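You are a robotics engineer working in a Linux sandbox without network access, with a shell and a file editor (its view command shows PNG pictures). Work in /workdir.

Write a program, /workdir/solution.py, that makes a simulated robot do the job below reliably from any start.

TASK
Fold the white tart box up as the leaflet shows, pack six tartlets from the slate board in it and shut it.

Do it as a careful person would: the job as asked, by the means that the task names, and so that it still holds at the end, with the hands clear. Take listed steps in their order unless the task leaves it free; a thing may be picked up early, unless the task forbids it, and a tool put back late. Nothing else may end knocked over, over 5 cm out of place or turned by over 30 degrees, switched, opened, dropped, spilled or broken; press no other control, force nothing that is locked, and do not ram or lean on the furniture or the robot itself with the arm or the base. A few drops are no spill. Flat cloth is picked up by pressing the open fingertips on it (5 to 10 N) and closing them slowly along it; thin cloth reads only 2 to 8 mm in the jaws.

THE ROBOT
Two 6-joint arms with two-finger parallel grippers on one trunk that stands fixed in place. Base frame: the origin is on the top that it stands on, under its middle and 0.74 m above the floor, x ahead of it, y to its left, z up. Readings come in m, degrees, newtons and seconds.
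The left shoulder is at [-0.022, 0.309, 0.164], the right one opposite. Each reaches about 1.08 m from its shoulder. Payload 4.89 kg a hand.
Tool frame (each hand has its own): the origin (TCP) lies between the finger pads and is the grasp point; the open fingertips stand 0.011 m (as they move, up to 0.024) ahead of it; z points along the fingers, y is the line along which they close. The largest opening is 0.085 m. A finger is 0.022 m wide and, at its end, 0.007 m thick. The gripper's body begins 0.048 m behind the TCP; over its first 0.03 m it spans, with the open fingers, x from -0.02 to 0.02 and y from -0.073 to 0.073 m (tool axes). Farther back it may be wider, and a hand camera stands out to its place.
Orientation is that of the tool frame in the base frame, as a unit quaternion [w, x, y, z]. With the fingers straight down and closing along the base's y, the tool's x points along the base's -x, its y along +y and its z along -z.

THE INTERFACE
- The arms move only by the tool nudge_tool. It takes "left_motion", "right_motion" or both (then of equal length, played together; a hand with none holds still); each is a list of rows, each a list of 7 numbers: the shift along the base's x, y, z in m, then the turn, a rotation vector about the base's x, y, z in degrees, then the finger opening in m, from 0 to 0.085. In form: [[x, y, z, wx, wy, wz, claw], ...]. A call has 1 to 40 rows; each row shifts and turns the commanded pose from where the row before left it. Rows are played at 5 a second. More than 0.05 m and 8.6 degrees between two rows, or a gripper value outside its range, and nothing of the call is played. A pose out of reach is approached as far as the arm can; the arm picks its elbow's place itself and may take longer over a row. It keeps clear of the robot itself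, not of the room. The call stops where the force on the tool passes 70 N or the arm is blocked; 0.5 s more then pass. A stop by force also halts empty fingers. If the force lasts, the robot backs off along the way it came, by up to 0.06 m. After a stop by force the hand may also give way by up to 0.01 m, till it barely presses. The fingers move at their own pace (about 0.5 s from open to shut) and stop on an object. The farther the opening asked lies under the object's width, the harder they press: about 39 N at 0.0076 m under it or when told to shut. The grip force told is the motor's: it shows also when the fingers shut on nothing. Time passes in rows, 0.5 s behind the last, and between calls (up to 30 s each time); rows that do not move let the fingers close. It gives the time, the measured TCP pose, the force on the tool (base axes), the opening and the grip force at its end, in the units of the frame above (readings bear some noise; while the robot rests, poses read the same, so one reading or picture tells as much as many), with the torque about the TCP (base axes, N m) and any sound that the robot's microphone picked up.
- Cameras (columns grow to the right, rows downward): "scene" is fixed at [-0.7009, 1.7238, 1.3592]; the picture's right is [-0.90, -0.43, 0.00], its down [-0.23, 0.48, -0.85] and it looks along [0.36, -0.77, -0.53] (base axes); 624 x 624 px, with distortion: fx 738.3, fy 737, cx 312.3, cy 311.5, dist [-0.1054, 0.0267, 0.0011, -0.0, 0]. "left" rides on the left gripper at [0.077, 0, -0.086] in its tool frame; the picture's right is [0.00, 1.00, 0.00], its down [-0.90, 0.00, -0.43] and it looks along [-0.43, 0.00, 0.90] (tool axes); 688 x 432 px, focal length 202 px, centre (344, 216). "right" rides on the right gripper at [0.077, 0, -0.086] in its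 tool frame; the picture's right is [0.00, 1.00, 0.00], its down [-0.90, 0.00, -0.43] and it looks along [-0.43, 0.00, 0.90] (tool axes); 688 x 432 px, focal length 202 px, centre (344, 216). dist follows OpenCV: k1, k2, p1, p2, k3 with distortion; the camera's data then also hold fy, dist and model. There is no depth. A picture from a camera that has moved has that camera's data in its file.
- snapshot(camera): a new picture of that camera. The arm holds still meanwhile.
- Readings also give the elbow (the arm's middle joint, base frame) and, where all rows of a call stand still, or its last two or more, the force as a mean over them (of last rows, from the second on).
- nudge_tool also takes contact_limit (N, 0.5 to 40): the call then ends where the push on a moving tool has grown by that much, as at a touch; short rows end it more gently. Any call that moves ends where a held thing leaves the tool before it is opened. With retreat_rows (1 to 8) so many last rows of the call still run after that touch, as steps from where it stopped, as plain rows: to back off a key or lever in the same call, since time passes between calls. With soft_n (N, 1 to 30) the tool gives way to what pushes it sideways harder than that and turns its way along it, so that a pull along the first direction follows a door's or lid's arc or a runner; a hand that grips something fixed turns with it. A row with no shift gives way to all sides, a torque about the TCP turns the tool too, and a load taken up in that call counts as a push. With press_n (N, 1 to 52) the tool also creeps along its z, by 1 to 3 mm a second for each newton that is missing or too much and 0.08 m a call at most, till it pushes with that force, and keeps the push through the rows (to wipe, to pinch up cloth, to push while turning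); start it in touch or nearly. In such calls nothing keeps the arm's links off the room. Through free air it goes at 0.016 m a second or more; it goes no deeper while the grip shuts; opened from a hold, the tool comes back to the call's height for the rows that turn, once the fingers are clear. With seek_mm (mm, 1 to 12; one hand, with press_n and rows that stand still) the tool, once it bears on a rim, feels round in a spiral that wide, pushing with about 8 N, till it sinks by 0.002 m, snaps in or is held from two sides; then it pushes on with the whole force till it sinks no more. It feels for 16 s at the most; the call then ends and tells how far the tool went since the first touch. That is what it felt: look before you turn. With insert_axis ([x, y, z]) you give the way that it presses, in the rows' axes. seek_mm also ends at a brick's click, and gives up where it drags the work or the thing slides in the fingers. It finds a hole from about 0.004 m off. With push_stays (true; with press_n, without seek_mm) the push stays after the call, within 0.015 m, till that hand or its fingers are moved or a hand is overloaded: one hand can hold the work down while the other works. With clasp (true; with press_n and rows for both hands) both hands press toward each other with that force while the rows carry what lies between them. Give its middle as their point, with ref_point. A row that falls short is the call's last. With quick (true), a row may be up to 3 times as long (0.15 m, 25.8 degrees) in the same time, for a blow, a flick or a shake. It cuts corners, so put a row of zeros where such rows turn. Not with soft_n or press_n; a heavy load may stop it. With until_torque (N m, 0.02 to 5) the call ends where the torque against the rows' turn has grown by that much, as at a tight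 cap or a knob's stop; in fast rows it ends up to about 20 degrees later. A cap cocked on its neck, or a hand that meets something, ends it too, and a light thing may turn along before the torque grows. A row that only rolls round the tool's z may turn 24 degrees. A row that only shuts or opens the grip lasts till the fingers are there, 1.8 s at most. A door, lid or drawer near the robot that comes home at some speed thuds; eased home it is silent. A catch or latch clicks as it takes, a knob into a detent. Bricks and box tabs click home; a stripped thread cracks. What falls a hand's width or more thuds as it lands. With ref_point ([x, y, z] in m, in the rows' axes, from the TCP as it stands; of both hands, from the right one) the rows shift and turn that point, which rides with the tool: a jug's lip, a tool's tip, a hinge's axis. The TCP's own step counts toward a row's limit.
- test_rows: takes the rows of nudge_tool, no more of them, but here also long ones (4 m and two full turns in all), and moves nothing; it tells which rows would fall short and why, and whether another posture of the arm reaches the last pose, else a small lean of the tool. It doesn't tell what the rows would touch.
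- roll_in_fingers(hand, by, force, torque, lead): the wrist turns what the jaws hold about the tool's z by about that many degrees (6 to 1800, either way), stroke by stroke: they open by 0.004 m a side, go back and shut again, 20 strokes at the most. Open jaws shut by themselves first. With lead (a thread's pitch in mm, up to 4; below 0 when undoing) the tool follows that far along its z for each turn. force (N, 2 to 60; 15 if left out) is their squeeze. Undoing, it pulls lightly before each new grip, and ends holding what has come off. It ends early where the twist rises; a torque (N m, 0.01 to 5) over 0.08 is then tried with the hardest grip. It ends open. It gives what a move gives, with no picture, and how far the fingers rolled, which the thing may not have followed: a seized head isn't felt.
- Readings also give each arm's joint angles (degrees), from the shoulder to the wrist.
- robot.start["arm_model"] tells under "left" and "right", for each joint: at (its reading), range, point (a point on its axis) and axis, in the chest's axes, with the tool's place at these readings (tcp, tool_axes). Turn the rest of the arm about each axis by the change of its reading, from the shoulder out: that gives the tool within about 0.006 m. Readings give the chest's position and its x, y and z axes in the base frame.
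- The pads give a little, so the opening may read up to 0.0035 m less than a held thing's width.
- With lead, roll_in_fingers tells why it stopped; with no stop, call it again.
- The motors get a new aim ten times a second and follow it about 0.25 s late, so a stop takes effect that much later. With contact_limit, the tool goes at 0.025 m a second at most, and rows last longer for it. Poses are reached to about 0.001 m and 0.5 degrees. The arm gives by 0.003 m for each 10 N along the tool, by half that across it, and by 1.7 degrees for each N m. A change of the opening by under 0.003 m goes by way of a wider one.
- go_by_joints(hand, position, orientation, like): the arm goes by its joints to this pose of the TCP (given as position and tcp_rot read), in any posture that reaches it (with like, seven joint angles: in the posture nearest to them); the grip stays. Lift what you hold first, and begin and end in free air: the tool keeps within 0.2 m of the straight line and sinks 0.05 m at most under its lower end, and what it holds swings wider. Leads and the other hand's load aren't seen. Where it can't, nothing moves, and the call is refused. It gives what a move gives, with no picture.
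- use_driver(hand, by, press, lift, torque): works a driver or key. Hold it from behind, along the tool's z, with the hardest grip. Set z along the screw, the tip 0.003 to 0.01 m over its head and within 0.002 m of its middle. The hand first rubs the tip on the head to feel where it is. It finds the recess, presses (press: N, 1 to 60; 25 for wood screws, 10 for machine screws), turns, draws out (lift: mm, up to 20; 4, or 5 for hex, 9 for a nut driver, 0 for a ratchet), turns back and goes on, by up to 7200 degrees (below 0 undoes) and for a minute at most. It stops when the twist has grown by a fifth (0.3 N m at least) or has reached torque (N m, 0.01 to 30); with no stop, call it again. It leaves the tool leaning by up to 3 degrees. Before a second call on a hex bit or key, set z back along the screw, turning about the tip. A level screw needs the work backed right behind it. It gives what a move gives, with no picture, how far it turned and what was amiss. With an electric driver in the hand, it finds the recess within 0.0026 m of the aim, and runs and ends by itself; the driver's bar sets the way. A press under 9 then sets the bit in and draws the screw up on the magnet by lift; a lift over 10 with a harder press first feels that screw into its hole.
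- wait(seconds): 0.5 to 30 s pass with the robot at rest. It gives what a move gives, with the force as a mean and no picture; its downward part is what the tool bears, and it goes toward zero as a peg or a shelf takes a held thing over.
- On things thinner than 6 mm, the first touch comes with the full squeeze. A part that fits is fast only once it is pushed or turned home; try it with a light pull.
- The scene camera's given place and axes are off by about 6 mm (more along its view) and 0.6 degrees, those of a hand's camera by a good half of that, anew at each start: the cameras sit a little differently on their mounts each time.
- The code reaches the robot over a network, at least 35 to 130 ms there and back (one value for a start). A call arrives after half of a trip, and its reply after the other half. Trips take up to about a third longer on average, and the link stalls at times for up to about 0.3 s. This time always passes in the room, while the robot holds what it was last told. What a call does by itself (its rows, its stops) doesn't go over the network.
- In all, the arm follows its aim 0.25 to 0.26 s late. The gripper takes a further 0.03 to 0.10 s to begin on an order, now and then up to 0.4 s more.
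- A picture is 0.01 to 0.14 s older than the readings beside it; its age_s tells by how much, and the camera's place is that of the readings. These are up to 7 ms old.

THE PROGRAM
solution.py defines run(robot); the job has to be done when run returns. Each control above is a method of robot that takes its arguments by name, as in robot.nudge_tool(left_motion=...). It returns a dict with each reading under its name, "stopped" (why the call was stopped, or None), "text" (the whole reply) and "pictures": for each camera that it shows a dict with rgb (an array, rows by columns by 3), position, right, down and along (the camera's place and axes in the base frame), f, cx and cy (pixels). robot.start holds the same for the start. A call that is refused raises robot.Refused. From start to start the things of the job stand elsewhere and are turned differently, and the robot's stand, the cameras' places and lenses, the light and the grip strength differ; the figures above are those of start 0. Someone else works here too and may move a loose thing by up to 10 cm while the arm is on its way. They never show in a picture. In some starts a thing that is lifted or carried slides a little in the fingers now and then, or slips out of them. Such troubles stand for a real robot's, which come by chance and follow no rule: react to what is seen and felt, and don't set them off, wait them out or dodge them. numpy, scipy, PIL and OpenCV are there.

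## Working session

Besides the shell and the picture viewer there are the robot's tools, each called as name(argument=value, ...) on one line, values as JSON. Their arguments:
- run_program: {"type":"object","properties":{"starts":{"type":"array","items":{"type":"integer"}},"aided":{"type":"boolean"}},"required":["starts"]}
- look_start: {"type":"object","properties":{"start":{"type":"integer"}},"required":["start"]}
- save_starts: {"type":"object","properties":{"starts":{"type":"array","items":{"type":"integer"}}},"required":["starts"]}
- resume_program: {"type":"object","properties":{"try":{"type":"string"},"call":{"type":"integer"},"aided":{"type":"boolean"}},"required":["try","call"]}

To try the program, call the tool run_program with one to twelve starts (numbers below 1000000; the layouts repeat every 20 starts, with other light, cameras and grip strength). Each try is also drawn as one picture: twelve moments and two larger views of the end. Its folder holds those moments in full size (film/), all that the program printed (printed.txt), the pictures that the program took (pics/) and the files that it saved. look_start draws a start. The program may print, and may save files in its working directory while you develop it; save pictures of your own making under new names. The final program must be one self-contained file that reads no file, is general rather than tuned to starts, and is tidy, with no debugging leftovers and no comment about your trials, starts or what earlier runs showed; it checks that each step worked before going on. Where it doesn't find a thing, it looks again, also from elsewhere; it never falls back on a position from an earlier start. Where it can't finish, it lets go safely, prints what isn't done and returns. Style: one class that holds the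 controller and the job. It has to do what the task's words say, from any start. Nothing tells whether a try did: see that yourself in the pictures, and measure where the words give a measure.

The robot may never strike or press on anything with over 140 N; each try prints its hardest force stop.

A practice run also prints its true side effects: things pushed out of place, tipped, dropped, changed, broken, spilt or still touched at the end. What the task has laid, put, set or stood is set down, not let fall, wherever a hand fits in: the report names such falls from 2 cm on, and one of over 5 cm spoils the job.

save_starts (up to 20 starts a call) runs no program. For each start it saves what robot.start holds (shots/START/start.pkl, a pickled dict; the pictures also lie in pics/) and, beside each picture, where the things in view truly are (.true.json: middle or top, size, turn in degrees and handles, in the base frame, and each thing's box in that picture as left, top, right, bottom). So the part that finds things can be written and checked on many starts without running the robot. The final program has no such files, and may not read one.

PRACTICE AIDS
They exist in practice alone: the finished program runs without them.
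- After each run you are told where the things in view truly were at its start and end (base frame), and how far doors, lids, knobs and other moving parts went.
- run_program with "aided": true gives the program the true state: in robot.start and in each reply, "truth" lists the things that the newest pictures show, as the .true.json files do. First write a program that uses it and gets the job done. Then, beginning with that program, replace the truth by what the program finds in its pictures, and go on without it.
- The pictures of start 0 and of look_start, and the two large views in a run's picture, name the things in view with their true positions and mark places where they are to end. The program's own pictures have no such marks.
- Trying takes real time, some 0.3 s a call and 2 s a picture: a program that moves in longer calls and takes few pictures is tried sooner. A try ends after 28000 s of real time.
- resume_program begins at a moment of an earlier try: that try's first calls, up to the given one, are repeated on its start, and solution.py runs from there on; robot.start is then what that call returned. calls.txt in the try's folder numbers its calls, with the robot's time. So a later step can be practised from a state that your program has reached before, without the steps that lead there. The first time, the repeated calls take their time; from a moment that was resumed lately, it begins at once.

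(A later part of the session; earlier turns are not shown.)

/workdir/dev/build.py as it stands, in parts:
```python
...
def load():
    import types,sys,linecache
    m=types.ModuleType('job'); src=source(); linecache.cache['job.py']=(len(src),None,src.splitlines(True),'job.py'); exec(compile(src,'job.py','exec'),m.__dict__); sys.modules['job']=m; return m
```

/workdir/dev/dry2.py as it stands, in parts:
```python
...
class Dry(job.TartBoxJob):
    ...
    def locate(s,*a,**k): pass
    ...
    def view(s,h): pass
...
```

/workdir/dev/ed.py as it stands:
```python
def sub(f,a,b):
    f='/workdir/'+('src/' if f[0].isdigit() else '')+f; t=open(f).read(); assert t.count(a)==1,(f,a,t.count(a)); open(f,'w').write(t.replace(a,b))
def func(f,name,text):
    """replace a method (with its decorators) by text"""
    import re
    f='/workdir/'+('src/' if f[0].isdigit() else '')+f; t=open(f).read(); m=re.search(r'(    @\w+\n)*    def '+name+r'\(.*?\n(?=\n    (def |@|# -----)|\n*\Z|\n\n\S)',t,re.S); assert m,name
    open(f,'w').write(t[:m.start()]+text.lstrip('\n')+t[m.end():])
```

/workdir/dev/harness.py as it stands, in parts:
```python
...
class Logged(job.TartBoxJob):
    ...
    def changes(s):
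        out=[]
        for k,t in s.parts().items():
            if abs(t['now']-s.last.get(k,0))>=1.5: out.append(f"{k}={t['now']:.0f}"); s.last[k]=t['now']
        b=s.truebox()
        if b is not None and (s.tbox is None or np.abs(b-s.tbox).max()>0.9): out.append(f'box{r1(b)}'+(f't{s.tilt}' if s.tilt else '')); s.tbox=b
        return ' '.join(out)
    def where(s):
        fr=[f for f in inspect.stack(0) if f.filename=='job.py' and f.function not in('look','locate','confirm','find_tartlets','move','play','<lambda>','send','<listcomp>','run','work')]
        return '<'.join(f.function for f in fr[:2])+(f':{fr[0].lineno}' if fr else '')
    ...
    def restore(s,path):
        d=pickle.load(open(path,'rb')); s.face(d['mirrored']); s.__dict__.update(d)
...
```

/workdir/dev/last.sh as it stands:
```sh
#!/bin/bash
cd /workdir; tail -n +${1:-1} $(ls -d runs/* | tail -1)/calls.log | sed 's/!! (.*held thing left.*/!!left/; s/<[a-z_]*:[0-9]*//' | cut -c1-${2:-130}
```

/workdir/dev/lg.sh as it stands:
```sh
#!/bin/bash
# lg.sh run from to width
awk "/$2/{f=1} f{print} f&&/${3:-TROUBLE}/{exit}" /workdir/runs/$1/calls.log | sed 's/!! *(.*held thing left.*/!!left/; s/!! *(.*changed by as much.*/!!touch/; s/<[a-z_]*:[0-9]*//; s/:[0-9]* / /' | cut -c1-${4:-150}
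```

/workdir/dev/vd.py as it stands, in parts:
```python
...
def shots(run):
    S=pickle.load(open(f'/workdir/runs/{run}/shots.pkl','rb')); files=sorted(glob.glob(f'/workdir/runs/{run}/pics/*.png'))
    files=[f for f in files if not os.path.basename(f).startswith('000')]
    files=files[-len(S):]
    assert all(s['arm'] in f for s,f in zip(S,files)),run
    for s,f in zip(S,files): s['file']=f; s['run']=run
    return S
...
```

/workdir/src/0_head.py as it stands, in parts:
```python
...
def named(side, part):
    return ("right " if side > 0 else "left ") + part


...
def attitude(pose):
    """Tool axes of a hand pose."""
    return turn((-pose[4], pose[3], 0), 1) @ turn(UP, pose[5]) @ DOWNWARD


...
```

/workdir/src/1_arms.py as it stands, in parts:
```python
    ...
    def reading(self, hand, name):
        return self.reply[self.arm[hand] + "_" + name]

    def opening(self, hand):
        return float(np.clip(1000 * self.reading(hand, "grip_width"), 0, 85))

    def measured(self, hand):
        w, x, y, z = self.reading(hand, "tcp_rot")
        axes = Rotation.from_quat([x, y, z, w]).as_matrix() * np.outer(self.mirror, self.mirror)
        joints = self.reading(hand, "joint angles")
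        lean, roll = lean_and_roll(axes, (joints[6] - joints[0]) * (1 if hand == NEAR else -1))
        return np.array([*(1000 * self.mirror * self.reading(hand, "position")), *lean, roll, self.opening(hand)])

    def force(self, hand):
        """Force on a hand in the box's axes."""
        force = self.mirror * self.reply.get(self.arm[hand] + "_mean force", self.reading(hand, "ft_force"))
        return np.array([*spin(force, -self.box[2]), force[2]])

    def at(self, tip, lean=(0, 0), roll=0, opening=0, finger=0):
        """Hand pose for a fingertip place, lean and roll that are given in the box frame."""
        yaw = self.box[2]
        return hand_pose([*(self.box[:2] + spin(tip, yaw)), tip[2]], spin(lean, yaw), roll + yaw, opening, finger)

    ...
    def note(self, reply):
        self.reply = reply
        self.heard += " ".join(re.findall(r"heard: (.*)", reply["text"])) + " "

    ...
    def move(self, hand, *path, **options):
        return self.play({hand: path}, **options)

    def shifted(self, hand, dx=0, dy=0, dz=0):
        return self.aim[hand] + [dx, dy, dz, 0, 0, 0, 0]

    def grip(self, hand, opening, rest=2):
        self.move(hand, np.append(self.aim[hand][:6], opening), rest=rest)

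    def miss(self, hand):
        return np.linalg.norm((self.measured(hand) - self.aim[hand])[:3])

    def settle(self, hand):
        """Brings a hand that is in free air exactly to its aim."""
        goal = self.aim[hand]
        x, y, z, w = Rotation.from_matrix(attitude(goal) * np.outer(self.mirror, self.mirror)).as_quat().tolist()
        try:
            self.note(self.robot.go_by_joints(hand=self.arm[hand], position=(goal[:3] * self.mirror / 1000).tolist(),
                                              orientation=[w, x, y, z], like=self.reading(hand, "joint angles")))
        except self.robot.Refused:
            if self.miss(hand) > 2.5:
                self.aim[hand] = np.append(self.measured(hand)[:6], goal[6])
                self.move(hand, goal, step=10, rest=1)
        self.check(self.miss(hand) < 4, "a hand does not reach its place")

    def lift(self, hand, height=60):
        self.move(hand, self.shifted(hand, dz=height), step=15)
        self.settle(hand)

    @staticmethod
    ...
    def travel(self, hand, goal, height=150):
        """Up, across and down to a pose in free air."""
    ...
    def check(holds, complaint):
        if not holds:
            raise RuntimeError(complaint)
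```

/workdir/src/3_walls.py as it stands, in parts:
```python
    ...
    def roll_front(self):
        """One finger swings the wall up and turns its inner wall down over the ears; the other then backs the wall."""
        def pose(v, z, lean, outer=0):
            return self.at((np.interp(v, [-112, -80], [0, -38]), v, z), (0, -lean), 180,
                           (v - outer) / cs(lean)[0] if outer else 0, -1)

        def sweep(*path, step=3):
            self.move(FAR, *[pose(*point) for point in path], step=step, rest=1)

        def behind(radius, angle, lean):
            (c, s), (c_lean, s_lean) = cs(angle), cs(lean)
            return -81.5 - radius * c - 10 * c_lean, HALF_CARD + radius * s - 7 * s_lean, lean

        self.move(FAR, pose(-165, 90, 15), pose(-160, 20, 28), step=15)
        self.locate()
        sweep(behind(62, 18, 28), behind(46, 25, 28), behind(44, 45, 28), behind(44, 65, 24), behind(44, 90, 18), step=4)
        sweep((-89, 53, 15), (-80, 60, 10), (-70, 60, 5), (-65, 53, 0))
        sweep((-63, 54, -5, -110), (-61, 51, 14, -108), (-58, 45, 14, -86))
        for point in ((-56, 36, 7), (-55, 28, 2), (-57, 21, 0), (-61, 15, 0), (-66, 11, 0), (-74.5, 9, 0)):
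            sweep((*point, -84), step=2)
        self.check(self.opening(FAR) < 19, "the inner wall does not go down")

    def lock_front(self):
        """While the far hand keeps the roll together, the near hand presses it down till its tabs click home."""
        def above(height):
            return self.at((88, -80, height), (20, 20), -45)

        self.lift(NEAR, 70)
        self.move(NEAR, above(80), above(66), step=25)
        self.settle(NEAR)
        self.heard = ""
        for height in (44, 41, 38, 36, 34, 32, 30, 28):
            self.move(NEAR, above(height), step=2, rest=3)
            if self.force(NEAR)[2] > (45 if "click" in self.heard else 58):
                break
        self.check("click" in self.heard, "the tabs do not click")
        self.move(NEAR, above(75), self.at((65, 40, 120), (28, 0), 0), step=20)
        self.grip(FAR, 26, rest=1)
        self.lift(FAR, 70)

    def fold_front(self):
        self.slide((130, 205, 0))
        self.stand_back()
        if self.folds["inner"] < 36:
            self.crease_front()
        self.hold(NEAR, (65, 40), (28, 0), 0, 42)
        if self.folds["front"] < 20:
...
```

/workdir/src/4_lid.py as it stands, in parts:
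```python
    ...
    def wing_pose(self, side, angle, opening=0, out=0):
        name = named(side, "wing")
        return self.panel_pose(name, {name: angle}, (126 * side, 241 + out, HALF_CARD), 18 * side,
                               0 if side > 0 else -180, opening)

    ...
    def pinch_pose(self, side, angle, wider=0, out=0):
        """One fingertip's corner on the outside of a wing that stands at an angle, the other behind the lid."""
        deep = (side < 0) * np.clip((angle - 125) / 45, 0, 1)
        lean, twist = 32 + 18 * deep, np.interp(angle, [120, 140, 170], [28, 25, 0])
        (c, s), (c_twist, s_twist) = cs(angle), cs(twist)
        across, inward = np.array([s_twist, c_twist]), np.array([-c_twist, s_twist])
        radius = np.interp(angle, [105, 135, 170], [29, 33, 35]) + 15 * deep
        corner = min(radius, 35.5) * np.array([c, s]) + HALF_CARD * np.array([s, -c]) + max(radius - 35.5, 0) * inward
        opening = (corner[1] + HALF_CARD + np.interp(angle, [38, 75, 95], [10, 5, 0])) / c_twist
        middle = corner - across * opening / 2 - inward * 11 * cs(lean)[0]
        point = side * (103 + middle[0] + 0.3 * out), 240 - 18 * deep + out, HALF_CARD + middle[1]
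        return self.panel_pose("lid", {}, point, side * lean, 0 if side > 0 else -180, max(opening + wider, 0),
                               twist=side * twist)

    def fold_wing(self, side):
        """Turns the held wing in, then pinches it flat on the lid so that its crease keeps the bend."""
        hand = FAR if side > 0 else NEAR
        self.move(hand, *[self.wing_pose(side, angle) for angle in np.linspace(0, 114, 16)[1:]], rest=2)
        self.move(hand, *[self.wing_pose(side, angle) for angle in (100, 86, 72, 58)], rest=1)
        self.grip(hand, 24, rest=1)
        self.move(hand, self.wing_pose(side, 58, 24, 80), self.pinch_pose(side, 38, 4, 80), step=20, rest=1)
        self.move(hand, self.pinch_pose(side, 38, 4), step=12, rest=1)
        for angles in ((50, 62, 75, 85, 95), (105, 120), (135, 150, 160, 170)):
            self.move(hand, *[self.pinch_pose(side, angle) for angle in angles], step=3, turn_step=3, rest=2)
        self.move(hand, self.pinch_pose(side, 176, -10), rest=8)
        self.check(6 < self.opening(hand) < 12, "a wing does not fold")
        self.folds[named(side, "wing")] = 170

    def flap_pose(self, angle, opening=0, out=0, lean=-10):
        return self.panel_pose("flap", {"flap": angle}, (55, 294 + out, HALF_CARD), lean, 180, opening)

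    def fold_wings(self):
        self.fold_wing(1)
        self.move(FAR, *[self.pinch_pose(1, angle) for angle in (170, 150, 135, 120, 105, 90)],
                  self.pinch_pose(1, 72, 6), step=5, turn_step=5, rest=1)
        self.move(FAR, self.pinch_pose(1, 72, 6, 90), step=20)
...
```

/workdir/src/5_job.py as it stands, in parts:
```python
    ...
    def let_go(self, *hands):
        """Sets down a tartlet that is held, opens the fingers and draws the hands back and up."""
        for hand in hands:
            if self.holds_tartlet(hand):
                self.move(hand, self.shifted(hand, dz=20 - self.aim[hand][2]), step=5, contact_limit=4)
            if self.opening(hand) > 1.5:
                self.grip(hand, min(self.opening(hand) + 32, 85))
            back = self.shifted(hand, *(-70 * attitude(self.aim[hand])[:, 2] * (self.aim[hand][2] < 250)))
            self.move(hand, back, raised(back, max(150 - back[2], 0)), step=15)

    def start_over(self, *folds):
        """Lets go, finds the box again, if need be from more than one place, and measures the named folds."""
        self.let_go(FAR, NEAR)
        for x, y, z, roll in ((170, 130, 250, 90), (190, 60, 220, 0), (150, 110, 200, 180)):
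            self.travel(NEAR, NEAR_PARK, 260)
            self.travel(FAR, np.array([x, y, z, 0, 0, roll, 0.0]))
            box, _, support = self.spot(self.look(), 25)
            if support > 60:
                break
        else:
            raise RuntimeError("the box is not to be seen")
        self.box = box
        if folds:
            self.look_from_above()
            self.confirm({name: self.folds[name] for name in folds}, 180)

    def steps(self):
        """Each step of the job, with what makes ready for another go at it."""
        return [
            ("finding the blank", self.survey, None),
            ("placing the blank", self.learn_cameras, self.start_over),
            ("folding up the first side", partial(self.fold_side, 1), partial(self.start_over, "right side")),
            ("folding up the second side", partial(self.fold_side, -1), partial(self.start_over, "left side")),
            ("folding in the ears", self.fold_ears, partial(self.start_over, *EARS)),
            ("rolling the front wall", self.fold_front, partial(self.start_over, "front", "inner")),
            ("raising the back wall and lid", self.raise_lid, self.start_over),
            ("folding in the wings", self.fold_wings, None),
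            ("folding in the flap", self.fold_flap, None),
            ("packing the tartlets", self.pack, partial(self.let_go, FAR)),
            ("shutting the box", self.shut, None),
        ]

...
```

```bash
cd /workdir; dev/lg.sh 078_start203 "== 5" "TROUBLE" 130 | grep -v "travel\|touch_down\|catch\|fold_up" | tail -32 | cut -d' ' -f2-; echo; dev/lg.sh 078_start203 "== 6" "TROUBLE" 130 | tail -12
```

```text
lift  n[64,-100,62] F[0,1,0] w0.0 miss11 RF=87 
hold  n[66,40,7] F[-5,-1,33] w0.0  
lift_front  f[0,-169,57] F[0,0,1] w26.5  
  spot [134.5, 208.5, -2.9] moved [-1.0, -0.9, -0.0] err [0.4, -1.1, 0.0] support 185
lift_front  f[0,-144,20] F[1,1,0] w26.5  
grip  f[0,-144,20] F[0,1,0] w2.7  
lift_front  f[0,-91,70] F[1,-3,-2] w2.7 IW=42 FW=67 
lift_front  f[0,-122,55] F[4,4,-3] w2.7 IW=47 FW=36 
grip  f[0,-123,55] F[0,0,0] w26.1 FW=32 
lift_front  f[0,-125,95] F[0,-1,1] w26.1  
roll_front  f[0,-159,19] F[1,1,0] w0.3  
  spot [134.8, 209.8, -3.0] moved [0.2, 1.3, -0.1] err [0.1, 0.1, 0.1] support 133
sweep  f[-25,-91,44] F[1,-3,0] w0.3 IW=51 FW=90 LF=90 RF=90 
sweep  f[-39,-65,55] F[1,-2,4] w0.3 IW=79 WT=10 LF=91 
sweep  f[-39,-72,43] F[-1,1,4] w29.3 WT=12 IW=98 LF=89 FW=85 
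sweep  f[-39,-69,37] F[1,-1,4] w29.3 IW=108 FW=89 
sweep  f[-39,-67,33] F[1,0,10] w30.0 miss5 WT=15 IW=111 LF=91 
sweep  f[-38,-68,28] F[-1,1,14] w29.4 miss7 WT=20 IW=114 RS=84 LS=84 
sweep  f[-38,-70,22] F[-1,-1,16] w25.7 miss7 WT=29 IW=117 
sweep  f[-39,-73,14] F[2,1,6] w19.1 IW=122 WT=39 RS=87 LS=87 
sweep  f[-38,-75,12] F[1,-2,0] w16.2 miss5 IW=124 WT=44 !!left
sweep  f[-38,-77,11] F[0,3,1] w12.7 WT=51 
lift  n[66,41,65] F[0,0,1] w0.0 miss12 IW=122 box[135.0, 208.6, -2.9] 
lock_front  n[88,-80,66] F[0,0,0] w0.0 WT=54 
lock_front  n[89,-80,51] F[-4,1,22] w0.0 miss7 IW=114 WT=64 
lock_front  n[89,-80,50] F[-6,4,31] w0.0 miss9 IW=109 WT=70 RS=88 LS=88 
lock_front  n[89,-80,50] F[-7,3,41] w0.0 miss12  
lock_front  n[89,-80,50] F[-8,3,48] w0.0 miss14 box[136.2, 208.8, -3.3]t1 
lock_front  n[89,-80,49] F[-9,3,51] w0.0 miss15  
lock_front  n[90,-80,48] F[-6,6,55] w5.4 miss16  
lock_front  n[91,-80,48] F[-8,6,60] w6.1 miss18 box[137.1, 208.8, -3.7]t1 
  File "job.py", line 823, in fold_front

465 grip  f[44,-79,13] F[0,0,0] w9.8 IW=88 box[128.2, 189.3, -3.9] 
466 carry  f[45,-78,14] F[0,0,0] w9.8 box[157.9, 75.6, 2.0] 
467 carry  f[45,-77,14] F[1,1,0] w9.8 box[158.2, 28.8, 0.0] 
468 raise_lid  f[46,-86,15] F[0,-1,-1] w9.8 LID=-11 box[159.8, 20.6, -1.2]t26 
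469 travel  n[-137,113,281] F[0,1,0] w60.7  
471 raise_lid  n[-160,195,89] F[0,-1,0] w60.7  
473 raise_lid  n[-113,195,89] F[-4,2,2] w61.5 WT=92 box[167.0, 23.5, -5.6]t27 
474 grip  n[-107,194,89] F[-1,0,0] w10.1 LID=-3 box[160.5, 21.4, -1.4]t27 
475 raise_lid  n[-113,165,106] F[-1,2,-1] w9.6 f[45,-78,15] F[0,-1,2] w9.9 LW=3 RS=89 box[157.1, 28.3, 0.8]t3 
476 raise_lid  n[-124,133,153] F[0,1,0] w10.4 f[45,-79,14] F[1,-1,2] w9.7 IW=90 LW=1 box[161.8, 45.8, 0.1]t1 
477 raise_lid  n[-126,132,152] F[0,0,0] w0.2  
TROUBLE   File "/workdir/dev/harness.py", line 66, in g
```

```bash
cd /workdir; grep -E "^(34[5-9]|35[0-5]) " runs/078_start205/calls.log | cut -c1-330; grep -E "^(47[7-9]|48[0-9]) " runs/078_start203/calls.log | cut -c1-200 | head -8;  grep -h "leant" runs/078*/calls.log | cut -c1-300 | head; grep -n "def sph" -A14 dev/an.py
```

```text
345 let_go<start_over:1158  f[147,154,215] F[-1,0,1] w0.0 box[166.2, 40.8, -2.2] 
346 grip<let_go:304  n[-58,-80,16] F[0,0,0] w42.5 WT=80 
347 let_go<start_over:1158  n[-65,-79,93] F[0,1,0] w42.5 miss35  
348 travel<start_over:346  n[-65,-79,93] F[0,0,0] w42.5 miss456  
349 settle<travel:319  n[63,138,211] F[1,0,0] w0.1 miss118 LID=-2 RB=84 BW=22 !!  (left hand): the force on the tool passed its limit at 78 N (the reading
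350 let_go<start_over:1158  f[170,184,283] F[0,0,0] w0.0 miss13  
351 let_go<start_over:1158  n[64,135,281] F[-1,0,-1] w0.1  
352 travel<start_over:346  n[115,199,294] F[0,1,1] w0.1 miss72  !! (left hand): the force on the tool passed its limit at 82 N (the readings
353 let_go<attempt:1158  f[165,172,274] F[0,0,0] w0.0 miss7  
354 let_go<attempt:1158  n[114,198,294] F[0,0,0] w0.1  
477 raise_lid<attempt:903  n[-126,132,152] F[0,0,0] w0.2  
478 grip<let_go:304  f[45,-79,16] F[0,0,0] w41.5 WT=89 
479 let_go<start_over:1158  f[57,-80,129] F[0,-1,0] w41.5  
480 let_go<start_over:1158  n[-146,154,216] F[0,0,0] w0.2  
481 travel<start_over:346  n[159,254,307] F[1,1,0] w0.2  
483 travel<start_over:346  f[11,84,225] F[0,0,0] w0.0 LID=28 
487 travel<start_over:346  n[160,254,306] F[0,0,0] w0.2  
489 travel<start_over:346  f[30,15,196] F[0,0,-1] w0.0  
500 carry<raise_lid:852  f[53,-75,15] F[7,-29,8] w9.6 miss9 WT=87 IW=93 box[165.6, 78.4, 1.9]t1 !! (right hand): the held thing left the tool; the commanded pose is now the the left upper arm leant on something, up to 45 N hardest press of base, trunk or arm so far: 45 N
501 carry<raise_lid:852  f[53,-64,16] F[1,-4,2] w9.6 miss17 box[164.6, 88.9, 2.7]t1 !! (right hand): the held thing left the tool; the commanded pose is now the the left upper arm leant on something, up to 49 N hardest press of base, trunk or arm so far: 49 N
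502 carry<raise_lid:852  f[45,-78,14] F[0,0,0] w9.6 IW=95 box[157.5, 75.1, 2.1]  the left upper arm leant on something, up to 29 N hardest press of base, trunk or arm so far: 49 N
12:def sph(hand,p):
13-    res=model.ik(1 if hand==NEAR else -1,*M(p)[:2])
14-    if res is None: return None
15-    q,caps=res; hc=model.handcaps(*M(p)); S=model.spheres(caps+hc)
16-    lim=np.minimum(q-model.RANGE[:,0],model.RANGE[:,1]-q); lim[2]+=5
17-    own=model.gap(model.spheres(caps[5:]+hc),model.spheres(caps[:3]))[0]*1e3
18-    return S,dict(own=own-28,mast=model.mastgap(S)[0]*1e3,leaf=model.leafgap(S)[0]*1e3+3,lim=(lim.min()-3)*2,wr=(min(abs(q[4]),180-abs(q[4]))-15)*2)
19-class F(Core):
20-    def __init__(s,box): s.box=np.array(box,float)
21-def best(hand,make,leans,rolls,others=(),extra=None,top=3,cap=25):
22-    res=[]
23-    O=[sph(FAR if hand==NEAR else NEAR,o)[0] for o in others]
24-    for l in leans:
25-        for r in rolls:
26-            worst={}
```

```bash
cd /workdir; grep -E "^(48[4-9]|49[0-9]|50[0-9]|51[0-9]|52[0-9]|53[0-9]) " runs/078_start203/calls.log | sed 's/!! *(.*held thing left.*/!!left/; s/<[a-z_]*:[0-9]*//' | cut -c1-140 | grep -E "BW|LID|FL"; ls runs/078_start203/pics/*.png | tail -12 | xargs -n1 basename | tr '\n' ' '; python - <<'E'
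import pickle
S=pickle.load(open('/workdir/runs/078_start203/shots.pkl','rb'))
for x in S[-14:]: print(x['n'],x['hand'],x['where'][:22],{k:round(v) for k,v in x['tfolds'].items() if k in('back','lid','flap','right wing','left wing')})
E
```

```text
509 raise_lid  n[-114,194,88] F[0,0,0] w59.9 LID=-11  hardest press of base, trunk or arm so far: 49 N
510 grip  n[-109,194,88] F[0,0,0] w10.1 LID=-19  hardest press of base, trunk or arm so far: 49 N
512 raise_lid  n[-123,133,152] F[0,1,-1] w10.2 f[46,-78,14] F[0,-2,2] w9.6 FL=-39 box[160.3, 45.2, 1.0]t1  hardest press of base, trunk or a
516 raise_lid  f[71,32,181] F[1,0,-1] w50.1 LID=60  hardest press of base, trunk or arm so far: 49 N
517 travel  f[126,153,230] F[0,1,0] w50.1 BW=8  hardest press of base, trunk or arm so far: 49 N
522 raise_lid  f[126,104,159] F[-1,0,-2] w2.4 n[-126,103,160] F[1,0,2] w2.5 LID=71 box[160.8, 14.9, 0.7]t5  hardest press of base, trunk or 
523 fold_wing  f[91,81,161] F[-8,-1,-1] w4.1 RW=112 BW=10 box[163.1, 14.8, 0.8]t5  hardest press of base, trunk or arm so far: 49 N
530 fold_wing  f[82,99,160] F[7,0,1] w38.0 RW=106 LW=-3 LID=72 box[160.9, 22.9, 3.8]t5  hardest press of base, trunk or arm so far: 49 N
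532 grip  f[82,101,166] F[2,0,0] w70.1 RW=59 LID=69 box[161.1, 13.8, 2.9]t5  hardest press of base, trunk or arm so far: 49 N
534 grip  n[-126,103,160] F[0,0,0] w35.3 LW=-1 LID=62 BW=8 box[159.9, 13.9, 4.1]t6  hardest press of base, trunk or arm so far: 49 N
535 let_go  n[-149,108,226] F[0,0,-1] w34.5 LID=27 box[157.0, 16.0, 5.9]  hardest press of base, trunk or arm so far: 49 N
481_left.png 482_right.png 508_left.png 509_right.png 513_left.png 514_right.png 538_left.png 539_right.png 544_left.png 545_right.png 549_left.png 550_right.png 421 near slide<fold_front:623 {'back': 0}
422 far slide<fold_front:623 {'back': 0}
431 near roll_front<fold_front: {'back': 2}
432 far roll_front<fold_front: {'back': 2}
457 near fold_front<attempt:825 {}
458 far fold_front<attempt:825 {}
462 near take_wall<raise_lid:83 {'back': 0}
463 far take_wall<raise_lid:83 {'back': 0}
485 near start_over<attempt:116 {'lid': 28, 'back': 0, 'flap': -1, 'right wing': -1}
486 far start_over<attempt:116 {'lid': 28, 'back': 0, 'flap': -1, 'right wing': -1}
491 near start_over<attempt:116 {'back': 0}
492 far start_over<attempt:116 {'back': 0}
496 near take_wall<raise_lid:83 {}
497 far take_wall<raise_lid:83 {}
```

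```bash
cd /workdir; python - <<'E'
import sys; sys.path.insert(0,'dev')
from ed import *
sub('4_lid.py','radius = np.interp(angle, [105, 135, 170], [29, 33, 35]) + 15 * deep','radius = np.interp(angle, [75, 105, 135, 170], [23, 27, 32, 35]) + 15 * deep')
func('4_lid.py','fold_wing','''
    def fold_wing(self, side):
        """Turns the held wing in, then pinches it flat on the lid so that its crease keeps the bend."""
        hand = FAR if side > 0 else NEAR
        self.move(hand, *[self.wing_pose(side, angle) for angle in np.linspace(0, 114, 16)[1:]], rest=2)
        self.move(hand, *[self.wing_pose(side, angle) for angle in (100, 86, 72, 58)], rest=1)
        self.grip(hand, 24, rest=1)
        self.move(hand, self.wing_pose(side, 58, 24, 80), self.pinch_pose(side, 38, 10, 80), step=20, rest=1)
        for _ in range(3):
            self.move(hand, self.pinch_pose(side, 38, 10), step=12, rest=1)
            for angles in ((50, 62, 75, 85, 95), (105, 120), (135, 150, 160, 170)):
                self.move(hand, *[self.pinch_pose(side, angle) for angle in angles], step=3, turn_step=3, rest=2)
            self.move(hand, self.pinch_pose(side, 176, -10), rest=8)
            if 6 < self.opening(hand) < 12:
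                self.folds[named(side, "wing")] = 170
                return
            self.grip(hand, 56)
            self.move(hand, self.pinch_pose(side, 90, 24), self.pinch_pose(side, 38, 24), step=5, turn_step=5)
            self.locate()
        raise RuntimeError("a wing does not fold")
''')
func('3_walls.py','lock_front','''
    def lock_front(self):
        """While the far hand keeps the roll together, the near hand presses it down till its tabs click home."""
        def above(height):
            return self.at((88, -80, height), (20, 20), -45)

        self.lift(NEAR, 70)
        self.move(NEAR, above(80), above(66), step=25)
        self.settle(NEAR)
        self.heard = ""
        for squeeze in (6, 0, 3):
            self.grip(FAR, squeeze)
            for height in range(44, 28, -2):
                self.move(NEAR, above(height), step=2, rest=3)
                if self.force(NEAR)[2] > 45:
                    break
            self.move(NEAR, above(60), step=10)
            if "click" in self.heard:
                break
        self.check("click" in self.heard, "the tabs do not click")
        self.move(NEAR, above(75), self.at((65, 40, 120), (28, 0), 0), step=20)
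        self.grip(FAR, 26, rest=1)
        self.lift(FAR, 70)
''')
func('1_arms.py','settle','''
    def settle(self, hand):
        """Brings a hand that is in free air exactly to its aim, unless it has stayed far from there."""
        near = self.miss(hand) < 45
        if not near:
            self.aim[hand] = self.measured(hand)
        goal = self.aim[hand]
        x, y, z, w = Rotation.from_matrix(attitude(goal) * np.outer(self.mirror, self.mirror)).as_quat().tolist()
        try:
            self.note(self.robot.go_by_joints(hand=self.arm[hand], position=(goal[:3] * self.mirror / 1000).tolist(),
                                              orientation=[w, x, y, z], like=self.reading(hand, "joint angles")))
        except self.robot.Refused:
            if self.miss(hand) > 2.5:
                self.aim[hand] = np.append(self.measured(hand)[:6], goal[6])
                self.move(hand, goal, step=10, rest=1)
        self.check(near and self.miss(hand) < 4, "a hand does not reach its place")
''')
sub('5_job.py','''            back = self.shifted(hand, *(-70 * attitude(self.aim[hand])[:, 2] * (self.aim[hand][2] < 250)))
''','''            leaning = np.hypot(*self.aim[hand][3:5]) > 25
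            back = self.shifted(hand, *(-60 * leaning * attitude(self.aim[hand])[:, 2]))
''')
sub('5_job.py','''        self.let_go(FAR, NEAR)
''','''        self.let_go(FAR, NEAR)
        if self.aim[FAR][1] > self.aim[NEAR][1] + 100:
            self.travel(FAR, np.array([380, 140, 300, 0, 0, 0, 0.0]), 300)
            self.travel(FAR, np.array([330, -120, 300, 0, 0, 90, 0.0]), 300)
''')
E
cat > dev/exp.py <<'E'
class T(Seen):
    def play(s,paths,**k):
        if 'raise_lid' in s.where() and len(paths)==2 and k.get('turn_step')==5:
            for i in range(len(paths[NEAR])):
                super().play({h:p[i:i+1] for h,p in paths.items()},**k)
                r=s.robot.snapshot(camera='scene'); s.n+=1; s.truth=r['truth']; s.say('   scene',s.changes(),r1(s.reading(FAR,'joint angles')),r1(s.measured(FAR)-s.aim[FAR]))
                if s.measured(FAR)[2]>125: s.view(FAR); s.say('   far',s.changes())
            return True
        return super().play(paths,**k)
    def start_over(s,*a): raise KeyError
s=T(robot); s.restore('../078_start205/state_314.pkl'); s.go(6,8)
E
```

```text
(no output)
```

resume_program(try="078_start205", call=314, aided=true)

```text
start 205: the program ran to its end; ended at 551 s after 7 calls; force stops 0; side effects: tart box inner is still touched; tart box left front ear is still touched; picture: runs/079_start205/film.png
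truly, at the start (base frame, m): white tart box middle [0.198, -0.152, 0.002], turned -148.0 degrees; tartlet middle [0.135, 0.16, 0.021], turned 17.0 degrees; white tart box inside top [0.199, -0.153, 0.003], turned -148.0 degrees; tartlet middle [0.244, 0.183, 0.021], turned 64.0 degrees; tartlet middle [0.115, 0.27, 0.021], turned -124.0 degrees; tartlet middle [0.179, 0.227, 0.021], turned -30.0 degrees; tartlet middle [0.2, 0.117, 0.021], turned 111.0 degrees; white tart box left side middle [0.307, -0.083, 0.002], turned to 0.0 degrees (shut 90.0, open 0.0); white tart box left front ear middle [0.25, 0.008, 0.002], turned to -0.0 degrees (shut 90.0, open 0.0); white tart box left back ear middle [0.363, -0.17, 0.002], turned to 0.0 degrees (shut 90.0, open 0.0); white tart box left lid wing middle [0.409, -0.262, 0.002], turned to 0.0 degrees (shut 90.0, open 0.0); slate board middle [0.157, 0.194, 0.006], turned -124.0 degrees
truly, at the end (base frame, m): white tart box middle [0.136, -0.236, 0.005], turned -178.0 degrees; tartlet middle [0.135, 0.16, 0.021], turned 17.0 degrees; white tart box inside top [0.136, -0.238, 0.007], turned -178.0 degrees; tartlet middle [0.07, 0.204, 0.021], turned -77.0 degrees; tartlet middle [0.244, 0.183, 0.021], turned 64.0 degrees; tartlet middle [0.115, 0.27, 0.021], turned -124.0 degrees; tartlet middle [0.179, 0.227, 0.021], turned -30.0 degrees; tartlet middle [0.2, 0.117, 0.021], turned 111.0 degrees; white tart box left front ear middle [0.211, -0.148, 0.027], turned to 76.0 degrees (shut 90.0, open 0.0); white tart box inner wall middle [0.131, -0.122, 0.019], turned to 101.2 degrees (shut 90.0, open 0.0); white tart box front wall middle [0.131, -0.132, 0.003], turned to -2.8 degrees (shut 90.0, open 0.0); white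 tart box wall top middle [0.13, -0.107, 0.004], turned to 45.0 degrees (shut 90.0, open 0.0); white tart box left side middle [0.242, -0.231, 0.028], turned to 89.7 degrees (shut 90.0, open 0.0); white tart box right front ear middle [0.052, -0.158, 0.03], turned to 83.8 degrees (shut 90.0, open 0.0); white tart box left back ear middle [0.22, -0.313, 0.029], turned to 83.7 degrees (shut 90.0, open 0.0); white tart box back wall middle [0.14, -0.34, 0.006], turned to -1.1 degrees (shut 90.0, open 0.0)
truly, parts that move: white tart box left side turns from 90 (shut) to 0 (open) degrees: 0 at the start, 0 to 141.5 on the way, 89.7 at the end; white tart box left front ear turns from 90 (shut) to 0 (open) degrees: -0 at the start, -14.7 to 161.8 on the way, 76 at the end; white tart box left back ear turns from 90 (shut) to 0 (open) degrees: 0 at the start, -14.7 to 156.1 on the way, 83.7 at the end; white tart box left lid wing turns from 90 (shut) to 0 (open) degrees: 0 at the start, 0 to 0 on the way, 0 at the end; white tart box back wall turns from 90 (shut) to 0 (open) degrees: -0 at the start, -1.1 to 0.3 on the way, -1.1 at the end; white tart box lid turns from 90 (shut) to 0 (open) degrees: -0 at the start, -0.1 to 0.1 on the way, -0.1 at the end; white tart box right back ear turns from 90 (shut) to 0 (open) degrees: 0 at the start, -14.5 to 154.4 on the way, 83.4 at the end; white tart box front wall turns from 90 (shut) to 0 (open) degrees: -0 at the start, -2.8 to 90.7 on the way, -2.8 at the end
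call 321 Trouble in raising the back wall and lid: the fingers miss the front wall.
call 321 CRASH KeyError()
18 s real
```

```bash
cd /workdir; dev/last.sh 20 170 | head -40
```

```text
    try: f()
         ~^^
  File "<string>", line 10, in start_over
KeyError

Traceback (most recent call last):
  File "/workdir/dev/harness.py", line 72, in go
    try: s.work()
         ~~~~~~^^
  File "job.py", line 1224, in work
    while steps and self.attempt(*steps[0]):
                    ~~~~~~~~~~~~^^^^^^^^^^^
  File "job.py", line 1215, in attempt
    make_ready()
    ~~~~~~~~~~^^
  File "/workdir/dev/harness.py", line 66, in g
    try: f()
         ~^^
  File "<string>", line 10, in start_over
KeyError
```

```bash
cd /workdir; awk '/5 again/{f=1} f{print} /== 6/{exit}' runs/078_start203/calls.log | sed 's/!! *(.*held thing left.*/!!left/; s/!! *(.*changed by as much.*/!!touch/; s/<[a-z_]*:[0-9]*//' | grep -E "confirm|==|FW|IW|RB|LB|RF|LF|box" | grep -v "File\|spot" | cut -c1-150 | head -60; dev/last.sh 1 150 | head -8
```

```text
== 5 again (from call 312, 531.1 s)
315 grip  n[95,-81,56] F[0,-1,3] w40.5 miss25 RF=88 IW=76 WT=44 FW=64 LF=87 box[147.5, 215.6, -1.4] 
316 let_go  n[110,-56,131] F[0,0,0] w38.9 IW=72 WT=40 LF=84 RF=86 FW=52 RS=84 LS=84 box[144.3, 218.4, -0.8] 
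   confirm {'front': (61.2, 52.2), 'inner': (70.4, 71.7)} [6.8, -1.8, 0.0]
== 5 rolling the front wall (from call 328, 554.8 s)
337 grip  n[108,1,21] F[0,0,0] w3.1 RS=82 box[148.6, 213.4, 1.9] 
338 slide  n[110,0,21] F[0,0,0] w3.1 box[130.9, 195.6, -0.1] 
352 grip  n[109,1,21] F[0,0,0] w3.0 box[129.4, 196.5, -0.6] 
353 slide  n[110,0,22] F[0,0,0] w2.9 box[130.4, 178.6, -0.3] 
362 travel  n[65,41,14] F[1,0,2] w0.0 RB=80 
364 touch_down  n[65,40,13] F[0,0,0] w0.0 miss16 RB=78 RS=84 !!touch
365 hold  n[64,41,8] F[-10,2,29] w0.0 miss5 RB=69 RS=91 RF=88 
366 roll_front  f[0,-161,20] F[0,1,0] w0.1 RB=68 box[134.4, 177.4, 0.3] 
369 sweep  f[-25,-92,44] F[1,-2,0] w0.1 RB=72 FW=88 LF=90 box[128.0, 187.3, -5.0]t1 
370 sweep  f[-39,-65,53] F[1,0,2] w0.1 IW=76 LF=89 FW=56 
371 sweep  f[-38,-72,44] F[1,-3,5] w34.5 WT=51 IW=57 FW=90 LF=92 LS=86 box[127.6, 189.2, -6.1] 
372 sweep  f[-40,-72,38] F[-2,-10,9] w36.4 miss4 WT=60 IW=71 box[127.0, 191.0, -7.0] 
373 sweep  f[-39,-71,32] F[-3,-10,10] w43.4 WT=63 IW=80 
374 sweep  f[-39,-71,25] F[-3,-6,7] w49.1 IW=85 
375 sweep  f[-39,-72,21] F[-2,-2,6] w51.7 IW=89 box[127.0, 192.0, -7.3] 
376 sweep  f[-38,-74,17] F[-1,2,5] w51.2 IW=96 
377 sweep  f[-38,-78,15] F[-2,2,6] w53.3 IW=101 LF=91 RF=90 
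== 5 again (from call 377, 624.8 s)
378 grip  f[-38,-77,26] F[0,0,1] w85.0 miss4 IW=72 FW=52 WT=40 LF=84 
380 let_go  n[98,52,117] F[0,0,0] w0.0 miss12 RS=84 LS=84 RF=87 
   confirm {'front': (58.5, 52.4), 'inner': (70.4, 71.7)} [-1.8, -0.1, -0.3]
== 5 rolling the front wall (from call 392, 648.3 s)
401 grip  n[109,-1,21] F[0,0,0] w3.1 RS=82 box[125.6, 194.0, -8.1] 
402 slide  n[109,0,22] F[0,0,0] w2.8 box[129.9, 195.3, -0.1] 
416 grip  n[109,1,20] F[0,0,0] w3.3 box[128.9, 196.6, -0.8] 
417 slide  n[110,1,21] F[0,0,0] w2.9 box[130.4, 180.4, -0.3] 
429 hold  n[67,41,11] F[-6,0,32] w0.0 BW=2 box[131.3, 179.3, 0.3]t1 
430 roll_front  f[0,-161,19] F[0,-1,1] w0.2 RB=70 box[133.9, 176.8, 1.6]t1 
433 sweep  f[-25,-91,43] F[0,-2,0] w0.2 RB=78 FW=86 RS=89 LF=89 BW=4 RF=89 box[126.1, 191.6, -6.6]t4 
434 sweep  f[-37,-66,53] F[1,-1,1] w0.2 RS=92 FW=58 BW=1 box[126.0, 195.6, -9.0] 
435 sweep  f[-36,-74,46] F[1,-5,11] w29.9 miss5 IW=74 FW=73 LF=87 box[127.0, 196.3, -9.2] 
436 sweep  f[-37,-70,39] F[0,0,1] w28.9 miss5 WT=44 IW=83 FW=78 !!left
437 sweep  f[-37,-70,38] F[3,0,8] w29.3 miss4 IW=85 
438 sweep  f[-37,-69,30] F[1,2,4] w28.6 WT=49 IW=99 FW=86 LF=89 
439 sweep  f[-37,-71,22] F[3,2,1] w27.7 WT=54 IW=106 FW=88 LS=90 box[128.0, 195.4, -8.8] 
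440 sweep  f[-38,-72,16] F[1,3,2] w23.9 WT=57 IW=111 
441 sweep  f[-37,-74,11] F[0,2,2] w18.6 RB=76 IW=116 FW=90 WT=59 box[129.2, 193.8, -7.8] 
442 sweep  f[-37,-78,9] F[3,5,2] w10.8 RB=74 IW=119 WT=60 box[131.0, 190.2, -6.2] 
443 lift  n[69,50,68] F[-1,0,-1] w0.0 miss14 box[128.6, 189.3, -4.6] 
447 lock_front  n[89,-79,49] F[-1,3,18] w0.0 miss5 IW=103 WT=77 
448 lock_front  n[89,-80,49] F[-6,5,28] w0.0 miss8 IW=100 WT=81  heard: click, click
449 lock_front  n[90,-80,48] F[-7,6,35] w0.0 miss10 IW=90 WT=91 box[129.6, 189.8, -5.1]t1 
450 lock_front  n[90,-80,47] F[-6,5,39] w0.0 miss11 IW=86 WT=95 
453 lock_front  n[65,41,120] F[0,0,-1] w0.0 box[128.4, 190.3, -4.0] 
   confirm {'front': (88.7, 89.4)} [-0.0, -0.4, -0.4]
== 6 raising the back wall and lid (from call 458, 741.5 s)
== 6 raising the back wall and lid (from call 314, 543.3 s)
315 travel  f[45,-79,87] F[1,0,0] w30.8 IW=72 RF=88 WT=38 FW=52 RS=84 LF=86 box[135.4, 211.0, -3.9] 
316 travel  f[45,-78,70] F[0,0,0] w30.8  
   spot [134.4, 212.7, -3.4] moved [-1.1, 2.3, -0.8] err [-1.0, 1.6, 0.4] support 145
320 take_wall  f[45,-78,17] F[2,-2,7] w31.7 RF=78 IW=99 FW=1 WT=48 RS=89 LF=84 box[135.6, 236.4, -2.4]t1 
321 grip  f[46,-79,19] F[1,-2,12] w27.5 miss5 RF=76 IW=101 FW=-3 WT=45 
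TROUBLE   File "job.py", line 885, in raise_lid
    self.take_wall(FAR)
```

```bash
cd /workdir; python - <<'E'
import sys; sys.path.insert(0,'dev')
from ed import *
sub('3_walls.py','''            sweep((*point, -84), step=2)
''','''            sweep((*point, -84), step=2)
        self.folds.update(front=52, top=40, inner=72)
''')
t=open('dev/exp.py').read()
t=t.replace("    def start_over(s,*a): raise KeyError\n","    def start_over(s,*a):\n        if not a: raise KeyError\n        super().start_over(*a)\n").replace("s.go(6,8)","s.folds.update(front=52,top=40,inner=72); s.folds.update({k:84 for k in job.PANELS if k.endswith(('side','ear'))}); s.start_over('front'); s.go(5,8)")
open('dev/exp.py','w').write(t)
sub('5_job.py','partial(self.start_over, "front", "inner")','partial(self.start_over, "front", "inner")')
E
```

```text
(no output)
```

resume_program(try="078_start205", call=314, aided=true)

```text
start 205: the program ran to its end; ended at 716 s after 117 calls; force stops 0; side effects: tart box front is still touched; tart box inner is still touched; tart box left dust is still touched; picture: runs/080_start205/film.png
truly, at the start (base frame, m): white tart box middle [0.198, -0.152, 0.002], turned -148.0 degrees; tartlet middle [0.135, 0.16, 0.021], turned 17.0 degrees; white tart box inside top [0.199, -0.153, 0.003], turned -148.0 degrees; tartlet middle [0.244, 0.183, 0.021], turned 64.0 degrees; tartlet middle [0.115, 0.27, 0.021], turned -124.0 degrees; tartlet middle [0.179, 0.227, 0.021], turned -30.0 degrees; tartlet middle [0.2, 0.117, 0.021], turned 111.0 degrees; white tart box left side middle [0.307, -0.083, 0.002], turned to 0.0 degrees (shut 90.0, open 0.0); white tart box left front ear middle [0.25, 0.008, 0.002], turned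 to -0.0 degrees (shut 90.0, open 0.0); white tart box left back ear middle [0.363, -0.17, 0.002], turned to 0.0 degrees (shut 90.0, open 0.0); white tart box left lid wing middle [0.409, -0.262, 0.002], turned to 0.0 degrees (shut 90.0, open 0.0); slate board middle [0.157, 0.194, 0.006], turned -124.0 degrees
truly, at the end (base frame, m): white tart box middle [0.168, -0.041, 0.004], turned -177.0 degrees; tartlet middle [0.135, 0.16, 0.021], turned 17.0 degrees; white tart box inside top [0.168, -0.043, 0.006], turned -177.0 degrees; tartlet middle [0.07, 0.204, 0.021], turned -77.0 degrees; tartlet middle [0.244, 0.183, 0.021], turned 64.0 degrees; tartlet middle [0.115, 0.27, 0.021], turned -124.0 degrees; tartlet middle [0.179, 0.227, 0.021], turned -30.0 degrees; tartlet middle [0.2, 0.117, 0.021], turned 111.0 degrees; white tart box left lid wing middle [0.292, -0.152, 0.126], turned to 1.7 degrees (shut 90.0, open 0.0); white tart box wall top middle [0.164, 0.038, 0.048], turned to 82.3 degrees (shut 90.0, open 0.0); white tart box inner wall middle [0.164, 0.034, 0.026], turned to 98.3 degrees (shut 90.0, open 0.0); white tart box front wall middle [0.164, 0.041, 0.025], turned to 90.4 degrees (shut 90.0, open 0.0); white tart box right side middle [0.061, -0.046, 0.026], turned to 89.6 degrees (shut 90.0, open 0.0); white tart box lid flap middle [0.174, -0.181, 0.214], turned to 0.0 degrees (shut 90.0, open 0.0); white tart box left front ear middle [0.242, 0.042, 0.026], turned to 89.8 degrees (shut 90.0, open 0.0); white tart box lid middle [0.173, -0.158, 0.122], turned to 7.2 degrees (shut 90.0, open 0.0)
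truly, parts that move: white tart box left side turns from 90 (shut) to 0 (open) degrees: 0 at the start, 0 to 90 on the way, 89.9 at the end; white tart box left front ear turns from 90 (shut) to 0 (open) degrees: -0 at the start, -0 to 90 on the way, 89.8 at the end; white tart box left back ear turns from 90 (shut) to 0 (open) degrees: 0 at the start, 0 to 88.1 on the way, 88.1 at the end; white tart box left lid wing turns from 90 (shut) to 0 (open) degrees: 0 at the start, 0 to 2.2 on the way, 1.7 at the end; white tart box inner wall turns from 90 (shut) to 0 (open) degrees: 71.9 at the start, 66.8 to 123.2 on the way, 98.3 at the end; white tart box wall top turns from 90 (shut) to 0 (open) degrees: 38 at the start, 10.1 to 87 on the way, 82.3 at the end; white tart box right front ear turns from 90 (shut) to 0 (open) degrees: 85.8 at the start, 85.7 to 90 on the way, 89.6 at the end; white tart box front wall turns from 90 (shut) to 0 (open) degrees: 52.2 at the start, 52 to 90.6 on the way, 90.4 at the end
call 431 Trouble in raising the back wall and lid: the lid has not come up.
call 431 CRASH KeyError()
395 s real
```

```bash
cd /workdir; dev/last.sh 1 170 | grep -v "travel\|File\|touch_down\|^    " | head -100
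```

```text
315 grip  f[-38,-81,83] F[0,0,0] w57.5 IW=72 WT=38 LF=86 FW=52 RS=84 LS=84 RF=88 box[135.3, 211.1, -3.8] 
316 let_go  f[-40,-80,131] F[0,-1,-1] w57.5  
317 let_go  n[94,39,178] F[1,-1,0] w0.0 miss5  
   spot [135.2, 210.6, -3.3] moved [-0.3, 0.2, -0.6] err [-0.1, -0.5, 0.5] support 328
   spot [134.1, 211.6, -3.3] moved [-1.1, 1.0, 0.0] err [-1.2, 0.5, 0.5] support 199
   confirm {'front': (51.7, 52.2)} [-1.3, 0.5, 0.5]
== 5 rolling the front wall (from call 329, 564.5 s)
   spot [134.5, 211.7, -3.4] moved [0.4, 0.1, -0.1] err [-0.9, 0.6, 0.5] support 110
337 slide  n[108,0,22] F[-1,0,1] w34.1  
338 grip  n[108,0,21] F[0,0,0] w2.9 RS=82 box[133.4, 211.3, -3.9] 
339 slide  n[108,0,22] F[0,0,0] w2.9 box[129.4, 204.4, -0.3] 
340 grip  n[109,0,23] F[0,0,0] w29.9  
341 lift  n[110,0,72] F[0,0,0] w29.9  
   spot [128.5, 204.6, 0.0] moved [-1.5, -0.4, 0.0] err [-0.9, 0.2, 0.3] support 139
351 hold  n[66,40,7] F[-4,0,33] w0.0  
352 roll_front  f[0,-161,22] F[1,0,0] w0.0  
   spot [129.2, 205.3, -0.0] moved [0.7, 0.7, -0.0] err [-0.2, 1.0, 0.2] support 94
355 sweep  f[-26,-92,43] F[-1,-2,0] w0.0 IW=67 FW=86 LF=89 
356 sweep  f[-39,-65,55] F[-1,2,3] w0.0 IW=74 FW=58 
357 sweep  f[-39,-75,52] F[-3,-11,20] w48.2 miss8 IW=68 WT=26 RS=83 LF=86 FW=70 
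358 sweep  f[-39,-72,45] F[-2,-10,19] w47.4 miss8 IW=92 WT=13 FW=73 
359 sweep  f[-39,-70,34] F[-1,-3,12] w45.9 miss5 IW=103 LF=88 RS=86 FW=77 LS=86 
360 sweep  f[-38,-70,27] F[-2,0,8] w43.8 miss4 IW=112 FW=80 RS=89 LS=89 
361 sweep  f[-38,-69,22] F[0,10,8] w41.0 miss6 IW=118 FW=82 box[130.4, 204.6, -0.3] 
362 sweep  f[-38,-69,18] F[1,15,10] w38.3 miss8 IW=123 WT=10 FW=84 
363 sweep  f[-40,-81,6] F[-2,-3,-6] w11.5 LF=90 FW=91 WT=52 box[130.8, 202.0, 0.6] 
364 lift  n[64,39,67] F[-1,0,-1] w0.0 miss11 IW=121 WT=58 RF=90 box[131.6, 205.1, 0.4] 
366 lock_front  n[88,-79,66] F[0,0,-2] w0.0  
368 grip  f[-39,-79,9] F[0,0,-1] w9.0  
369 lock_front  n[89,-81,51] F[-7,1,27] w0.0 miss7 IW=116 WT=64 
370 lock_front  n[89,-81,50] F[-7,2,30] w0.0 miss8 IW=111 WT=69 
371 lock_front  n[89,-80,49] F[-7,2,33] w0.0 miss9 IW=100 WT=80  heard: click, click
372 lock_front  n[89,-80,49] F[-9,2,38] w0.0 miss11  
373 lock_front  n[89,-80,49] F[-8,1,41] w0.0 miss13 IW=96 WT=84 
374 lock_front  n[89,-80,48] F[-8,2,47] w0.0 miss14 IW=94 WT=87 
375 lock_front  n[88,-79,60] F[0,0,0] w0.0  
376 lock_front  n[64,40,121] F[0,-1,0] w0.0  
377 grip  f[-40,-80,9] F[0,0,0] w25.6 box[131.3, 203.9, 0.6] 
378 lift  f[-40,-81,79] F[-2,0,-1] w25.6  
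   spot [130.8, 204.8, 0.8] moved [1.6, -0.5, 0.8] err [-0.6, 0.8, 0.3] support 247
   confirm {'front': (88.7, 89.4)} [-0.6, 1.0, 0.3]
== 6 raising the back wall and lid (from call 381, 646.3 s)
   spot [130.4, 205.1, 0.7] moved [-0.4, 0.1, -0.0] err [-1.0, 1.1, 0.2] support 316
387 take_wall  f[44,-78,14] F[1,-1,0] w30.8  
388 grip  f[44,-78,14] F[0,0,0] w9.6 box[130.8, 205.4, 0.8] 
389 carry  f[45,-78,14] F[0,0,0] w9.6 WT=85 IW=96 box[181.9, 75.7, 2.2] 
390 grip  f[45,-78,14] F[0,0,0] w28.6 WT=83 
391 leave_wall  f[44,-79,84] F[0,0,-1] w28.6  
   spot [181.2, 75.1, 2.5] moved [1.2, 0.1, 0.5] err [-0.6, -0.6, 0.6] support 244
399 take_wall  n[-58,-78,15] F[0,0,1] w29.6  
400 grip  n[-58,-78,14] F[0,0,0] w9.7 IW=98 
401 carry  n[-57,-78,14] F[0,0,0] w9.7 box[221.0, 62.2, -20.7] 
402 raise_lid  n[-58,-86,14] F[0,0,0] w9.7 box[217.5, 54.0, -20.9]t27 
405 raise_lid  f[160,196,91] F[0,0,0] w60.6 box[217.9, 55.5, -19.8]t27 
407 raise_lid  f[112,194,89] F[-1,-1,0] w60.6  
408 grip  f[107,194,89] F[0,0,0] w10.1  
409 raise_lid  f[113,200,95] F[0,0,-1] w10.1 n[-58,-84,15] F[0,0,0] w9.3 box[219.8, 57.4, -20.4]t21 
   scene  [32.5, 71.2, 0.0, 34.4, 15.9, 36.6, 76.4] [0.0, 1.1, 0.6, -0.1, 0.1, -0.1, 0.1]
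411 raise_lid  f[113,198,97] F[0,1,-1] w9.9 n[-58,-82,15] F[0,-2,0] w9.7 LID=7 box[220.3, 58.8, -21.3]t16 
   scene  [32.7, 71.5, 0.0, 33.0, 15.9, 38.0, 65.0] [-0.2, 0.2, -0.2, -0.1, -0.1, 0.0, -0.1]
413 raise_lid  f[113,195,89] F[0,2,-1] w9.9 n[-58,-81,16] F[0,-1,1] w9.7 RW=2 LID=10 
   scene  [33.1, 72.4, 0.0, 31.3, 17.7, 40.1, 60.3] [0.3, 0.0, 0.3, 0.0, -0.2, -0.2, -0.1]
415 raise_lid  f[114,191,76] F[1,2,0] w9.9 n[-58,-79,15] F[1,-2,0] w9.7 LID=12 box[221.4, 59.8, -22.1]t2 
   scene  [33.8, 72.7, 0.0, 30.2, 21.7, 43.4, 58.9] [0.4, -0.4, -1.5, 0.1, -0.1, -0.1, -0.1]
417 raise_lid  f[114,165,105] F[-1,1,-1] w9.9 n[-58,-79,15] F[0,-1,1] w9.7 RB=86 
   scene  [34.2, 61.2, 0.0, 42.9, 36.2, 49.0, 51.7] [1.4, 0.9, -0.3, -0.2, 0.3, 0.1, -0.1]
419 raise_lid  f[188,133,124] F[1,2,-1] w9.9 n[-36,-46,15] F[-1,0,3] w9.7 LID=9 box[207.9, 55.9, -17.0]t2 
   scene  [37.9, 53.2, 0.0, 49.4, 47.3, 56.4, 50.6] [0.9, 0.3, 0.5, 0.1, -0.1, 0.0, -0.1]
   far 
422 raise_lid  f[165,128,136] F[0,1,0] w9.9 n[-44,-58,15] F[0,-1,1] w9.7 RB=88 box[194.1, 50.4, -12.2]t1 
   scene  [42.1, 45.4, 0.0, 56.6, 59.4, 64.6, 52.2] [0.4, 0.3, -1.0, 0.1, -0.2, -0.2, -0.1]
   far 
425 raise_lid  f[144,127,146] F[1,1,-1] w9.9 n[-51,-69,15] F[0,-1,1] w9.7 box[181.4, 46.0, -7.4]t1 
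   scene  [47.8, 38.8, 0.0, 62.6, 70.4, 74.8, 54.7] [-0.1, 0.0, -0.1, 0.1, -0.0, 0.2, -0.1]
   far 
428 raise_lid  f[124,134,152] F[1,1,0] w9.9 n[-58,-78,15] F[0,-1,1] w9.7 LID=7 box[167.7, 41.2, -2.7]t2 
   scene  [53.7, 35.6, 0.0, 65.4, 77.1, 84.3, 57.1] [0.5, 0.3, 0.3, -0.0, -0.1, 0.1, -0.1]
   far 
431 raise_lid  f[126,134,152] F[0,1,0] w0.2  
RuntimeError: the lid has not come up

== 6 again (from call 431, 716.1 s)
TROUBLE Traceback (most recent call last):
KeyError

Traceback (most recent call last):
KeyError
```

```bash
cd /workdir; ls runs/080_start205/pics/*.png | tail -14 | xargs -n1 basename | tr '\n' ' '; python - <<'E'
from PIL import Image; import glob
F=sorted(glob.glob('/workdir/runs/080_start205/pics/*.png')); H=[f for f in F if 'left' in f][-4:]; S=[f for f in F if 'scene' in f][-9:]
im=Image.new('RGB',(1376,432+400)); im.paste(Image.open(H[0]),(0,0)); im.paste(Image.open(H[-1]),(688,0))
for i,k in enumerate((0,3,8)): im.paste(Image.open(S[k]).crop((60,120,400,420)).resize((453,400)),(i*458,432))
im.save('/tmp/a.png')
E
```

```text
449_left.png 461_scene.png 463_scene.png 465_scene.png 467_scene.png 469_scene.png 471_scene.png 472_left.png 474_scene.png 475_left.png 477_scene.png 478_left.png 480_scene.png 481_left.png 
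```

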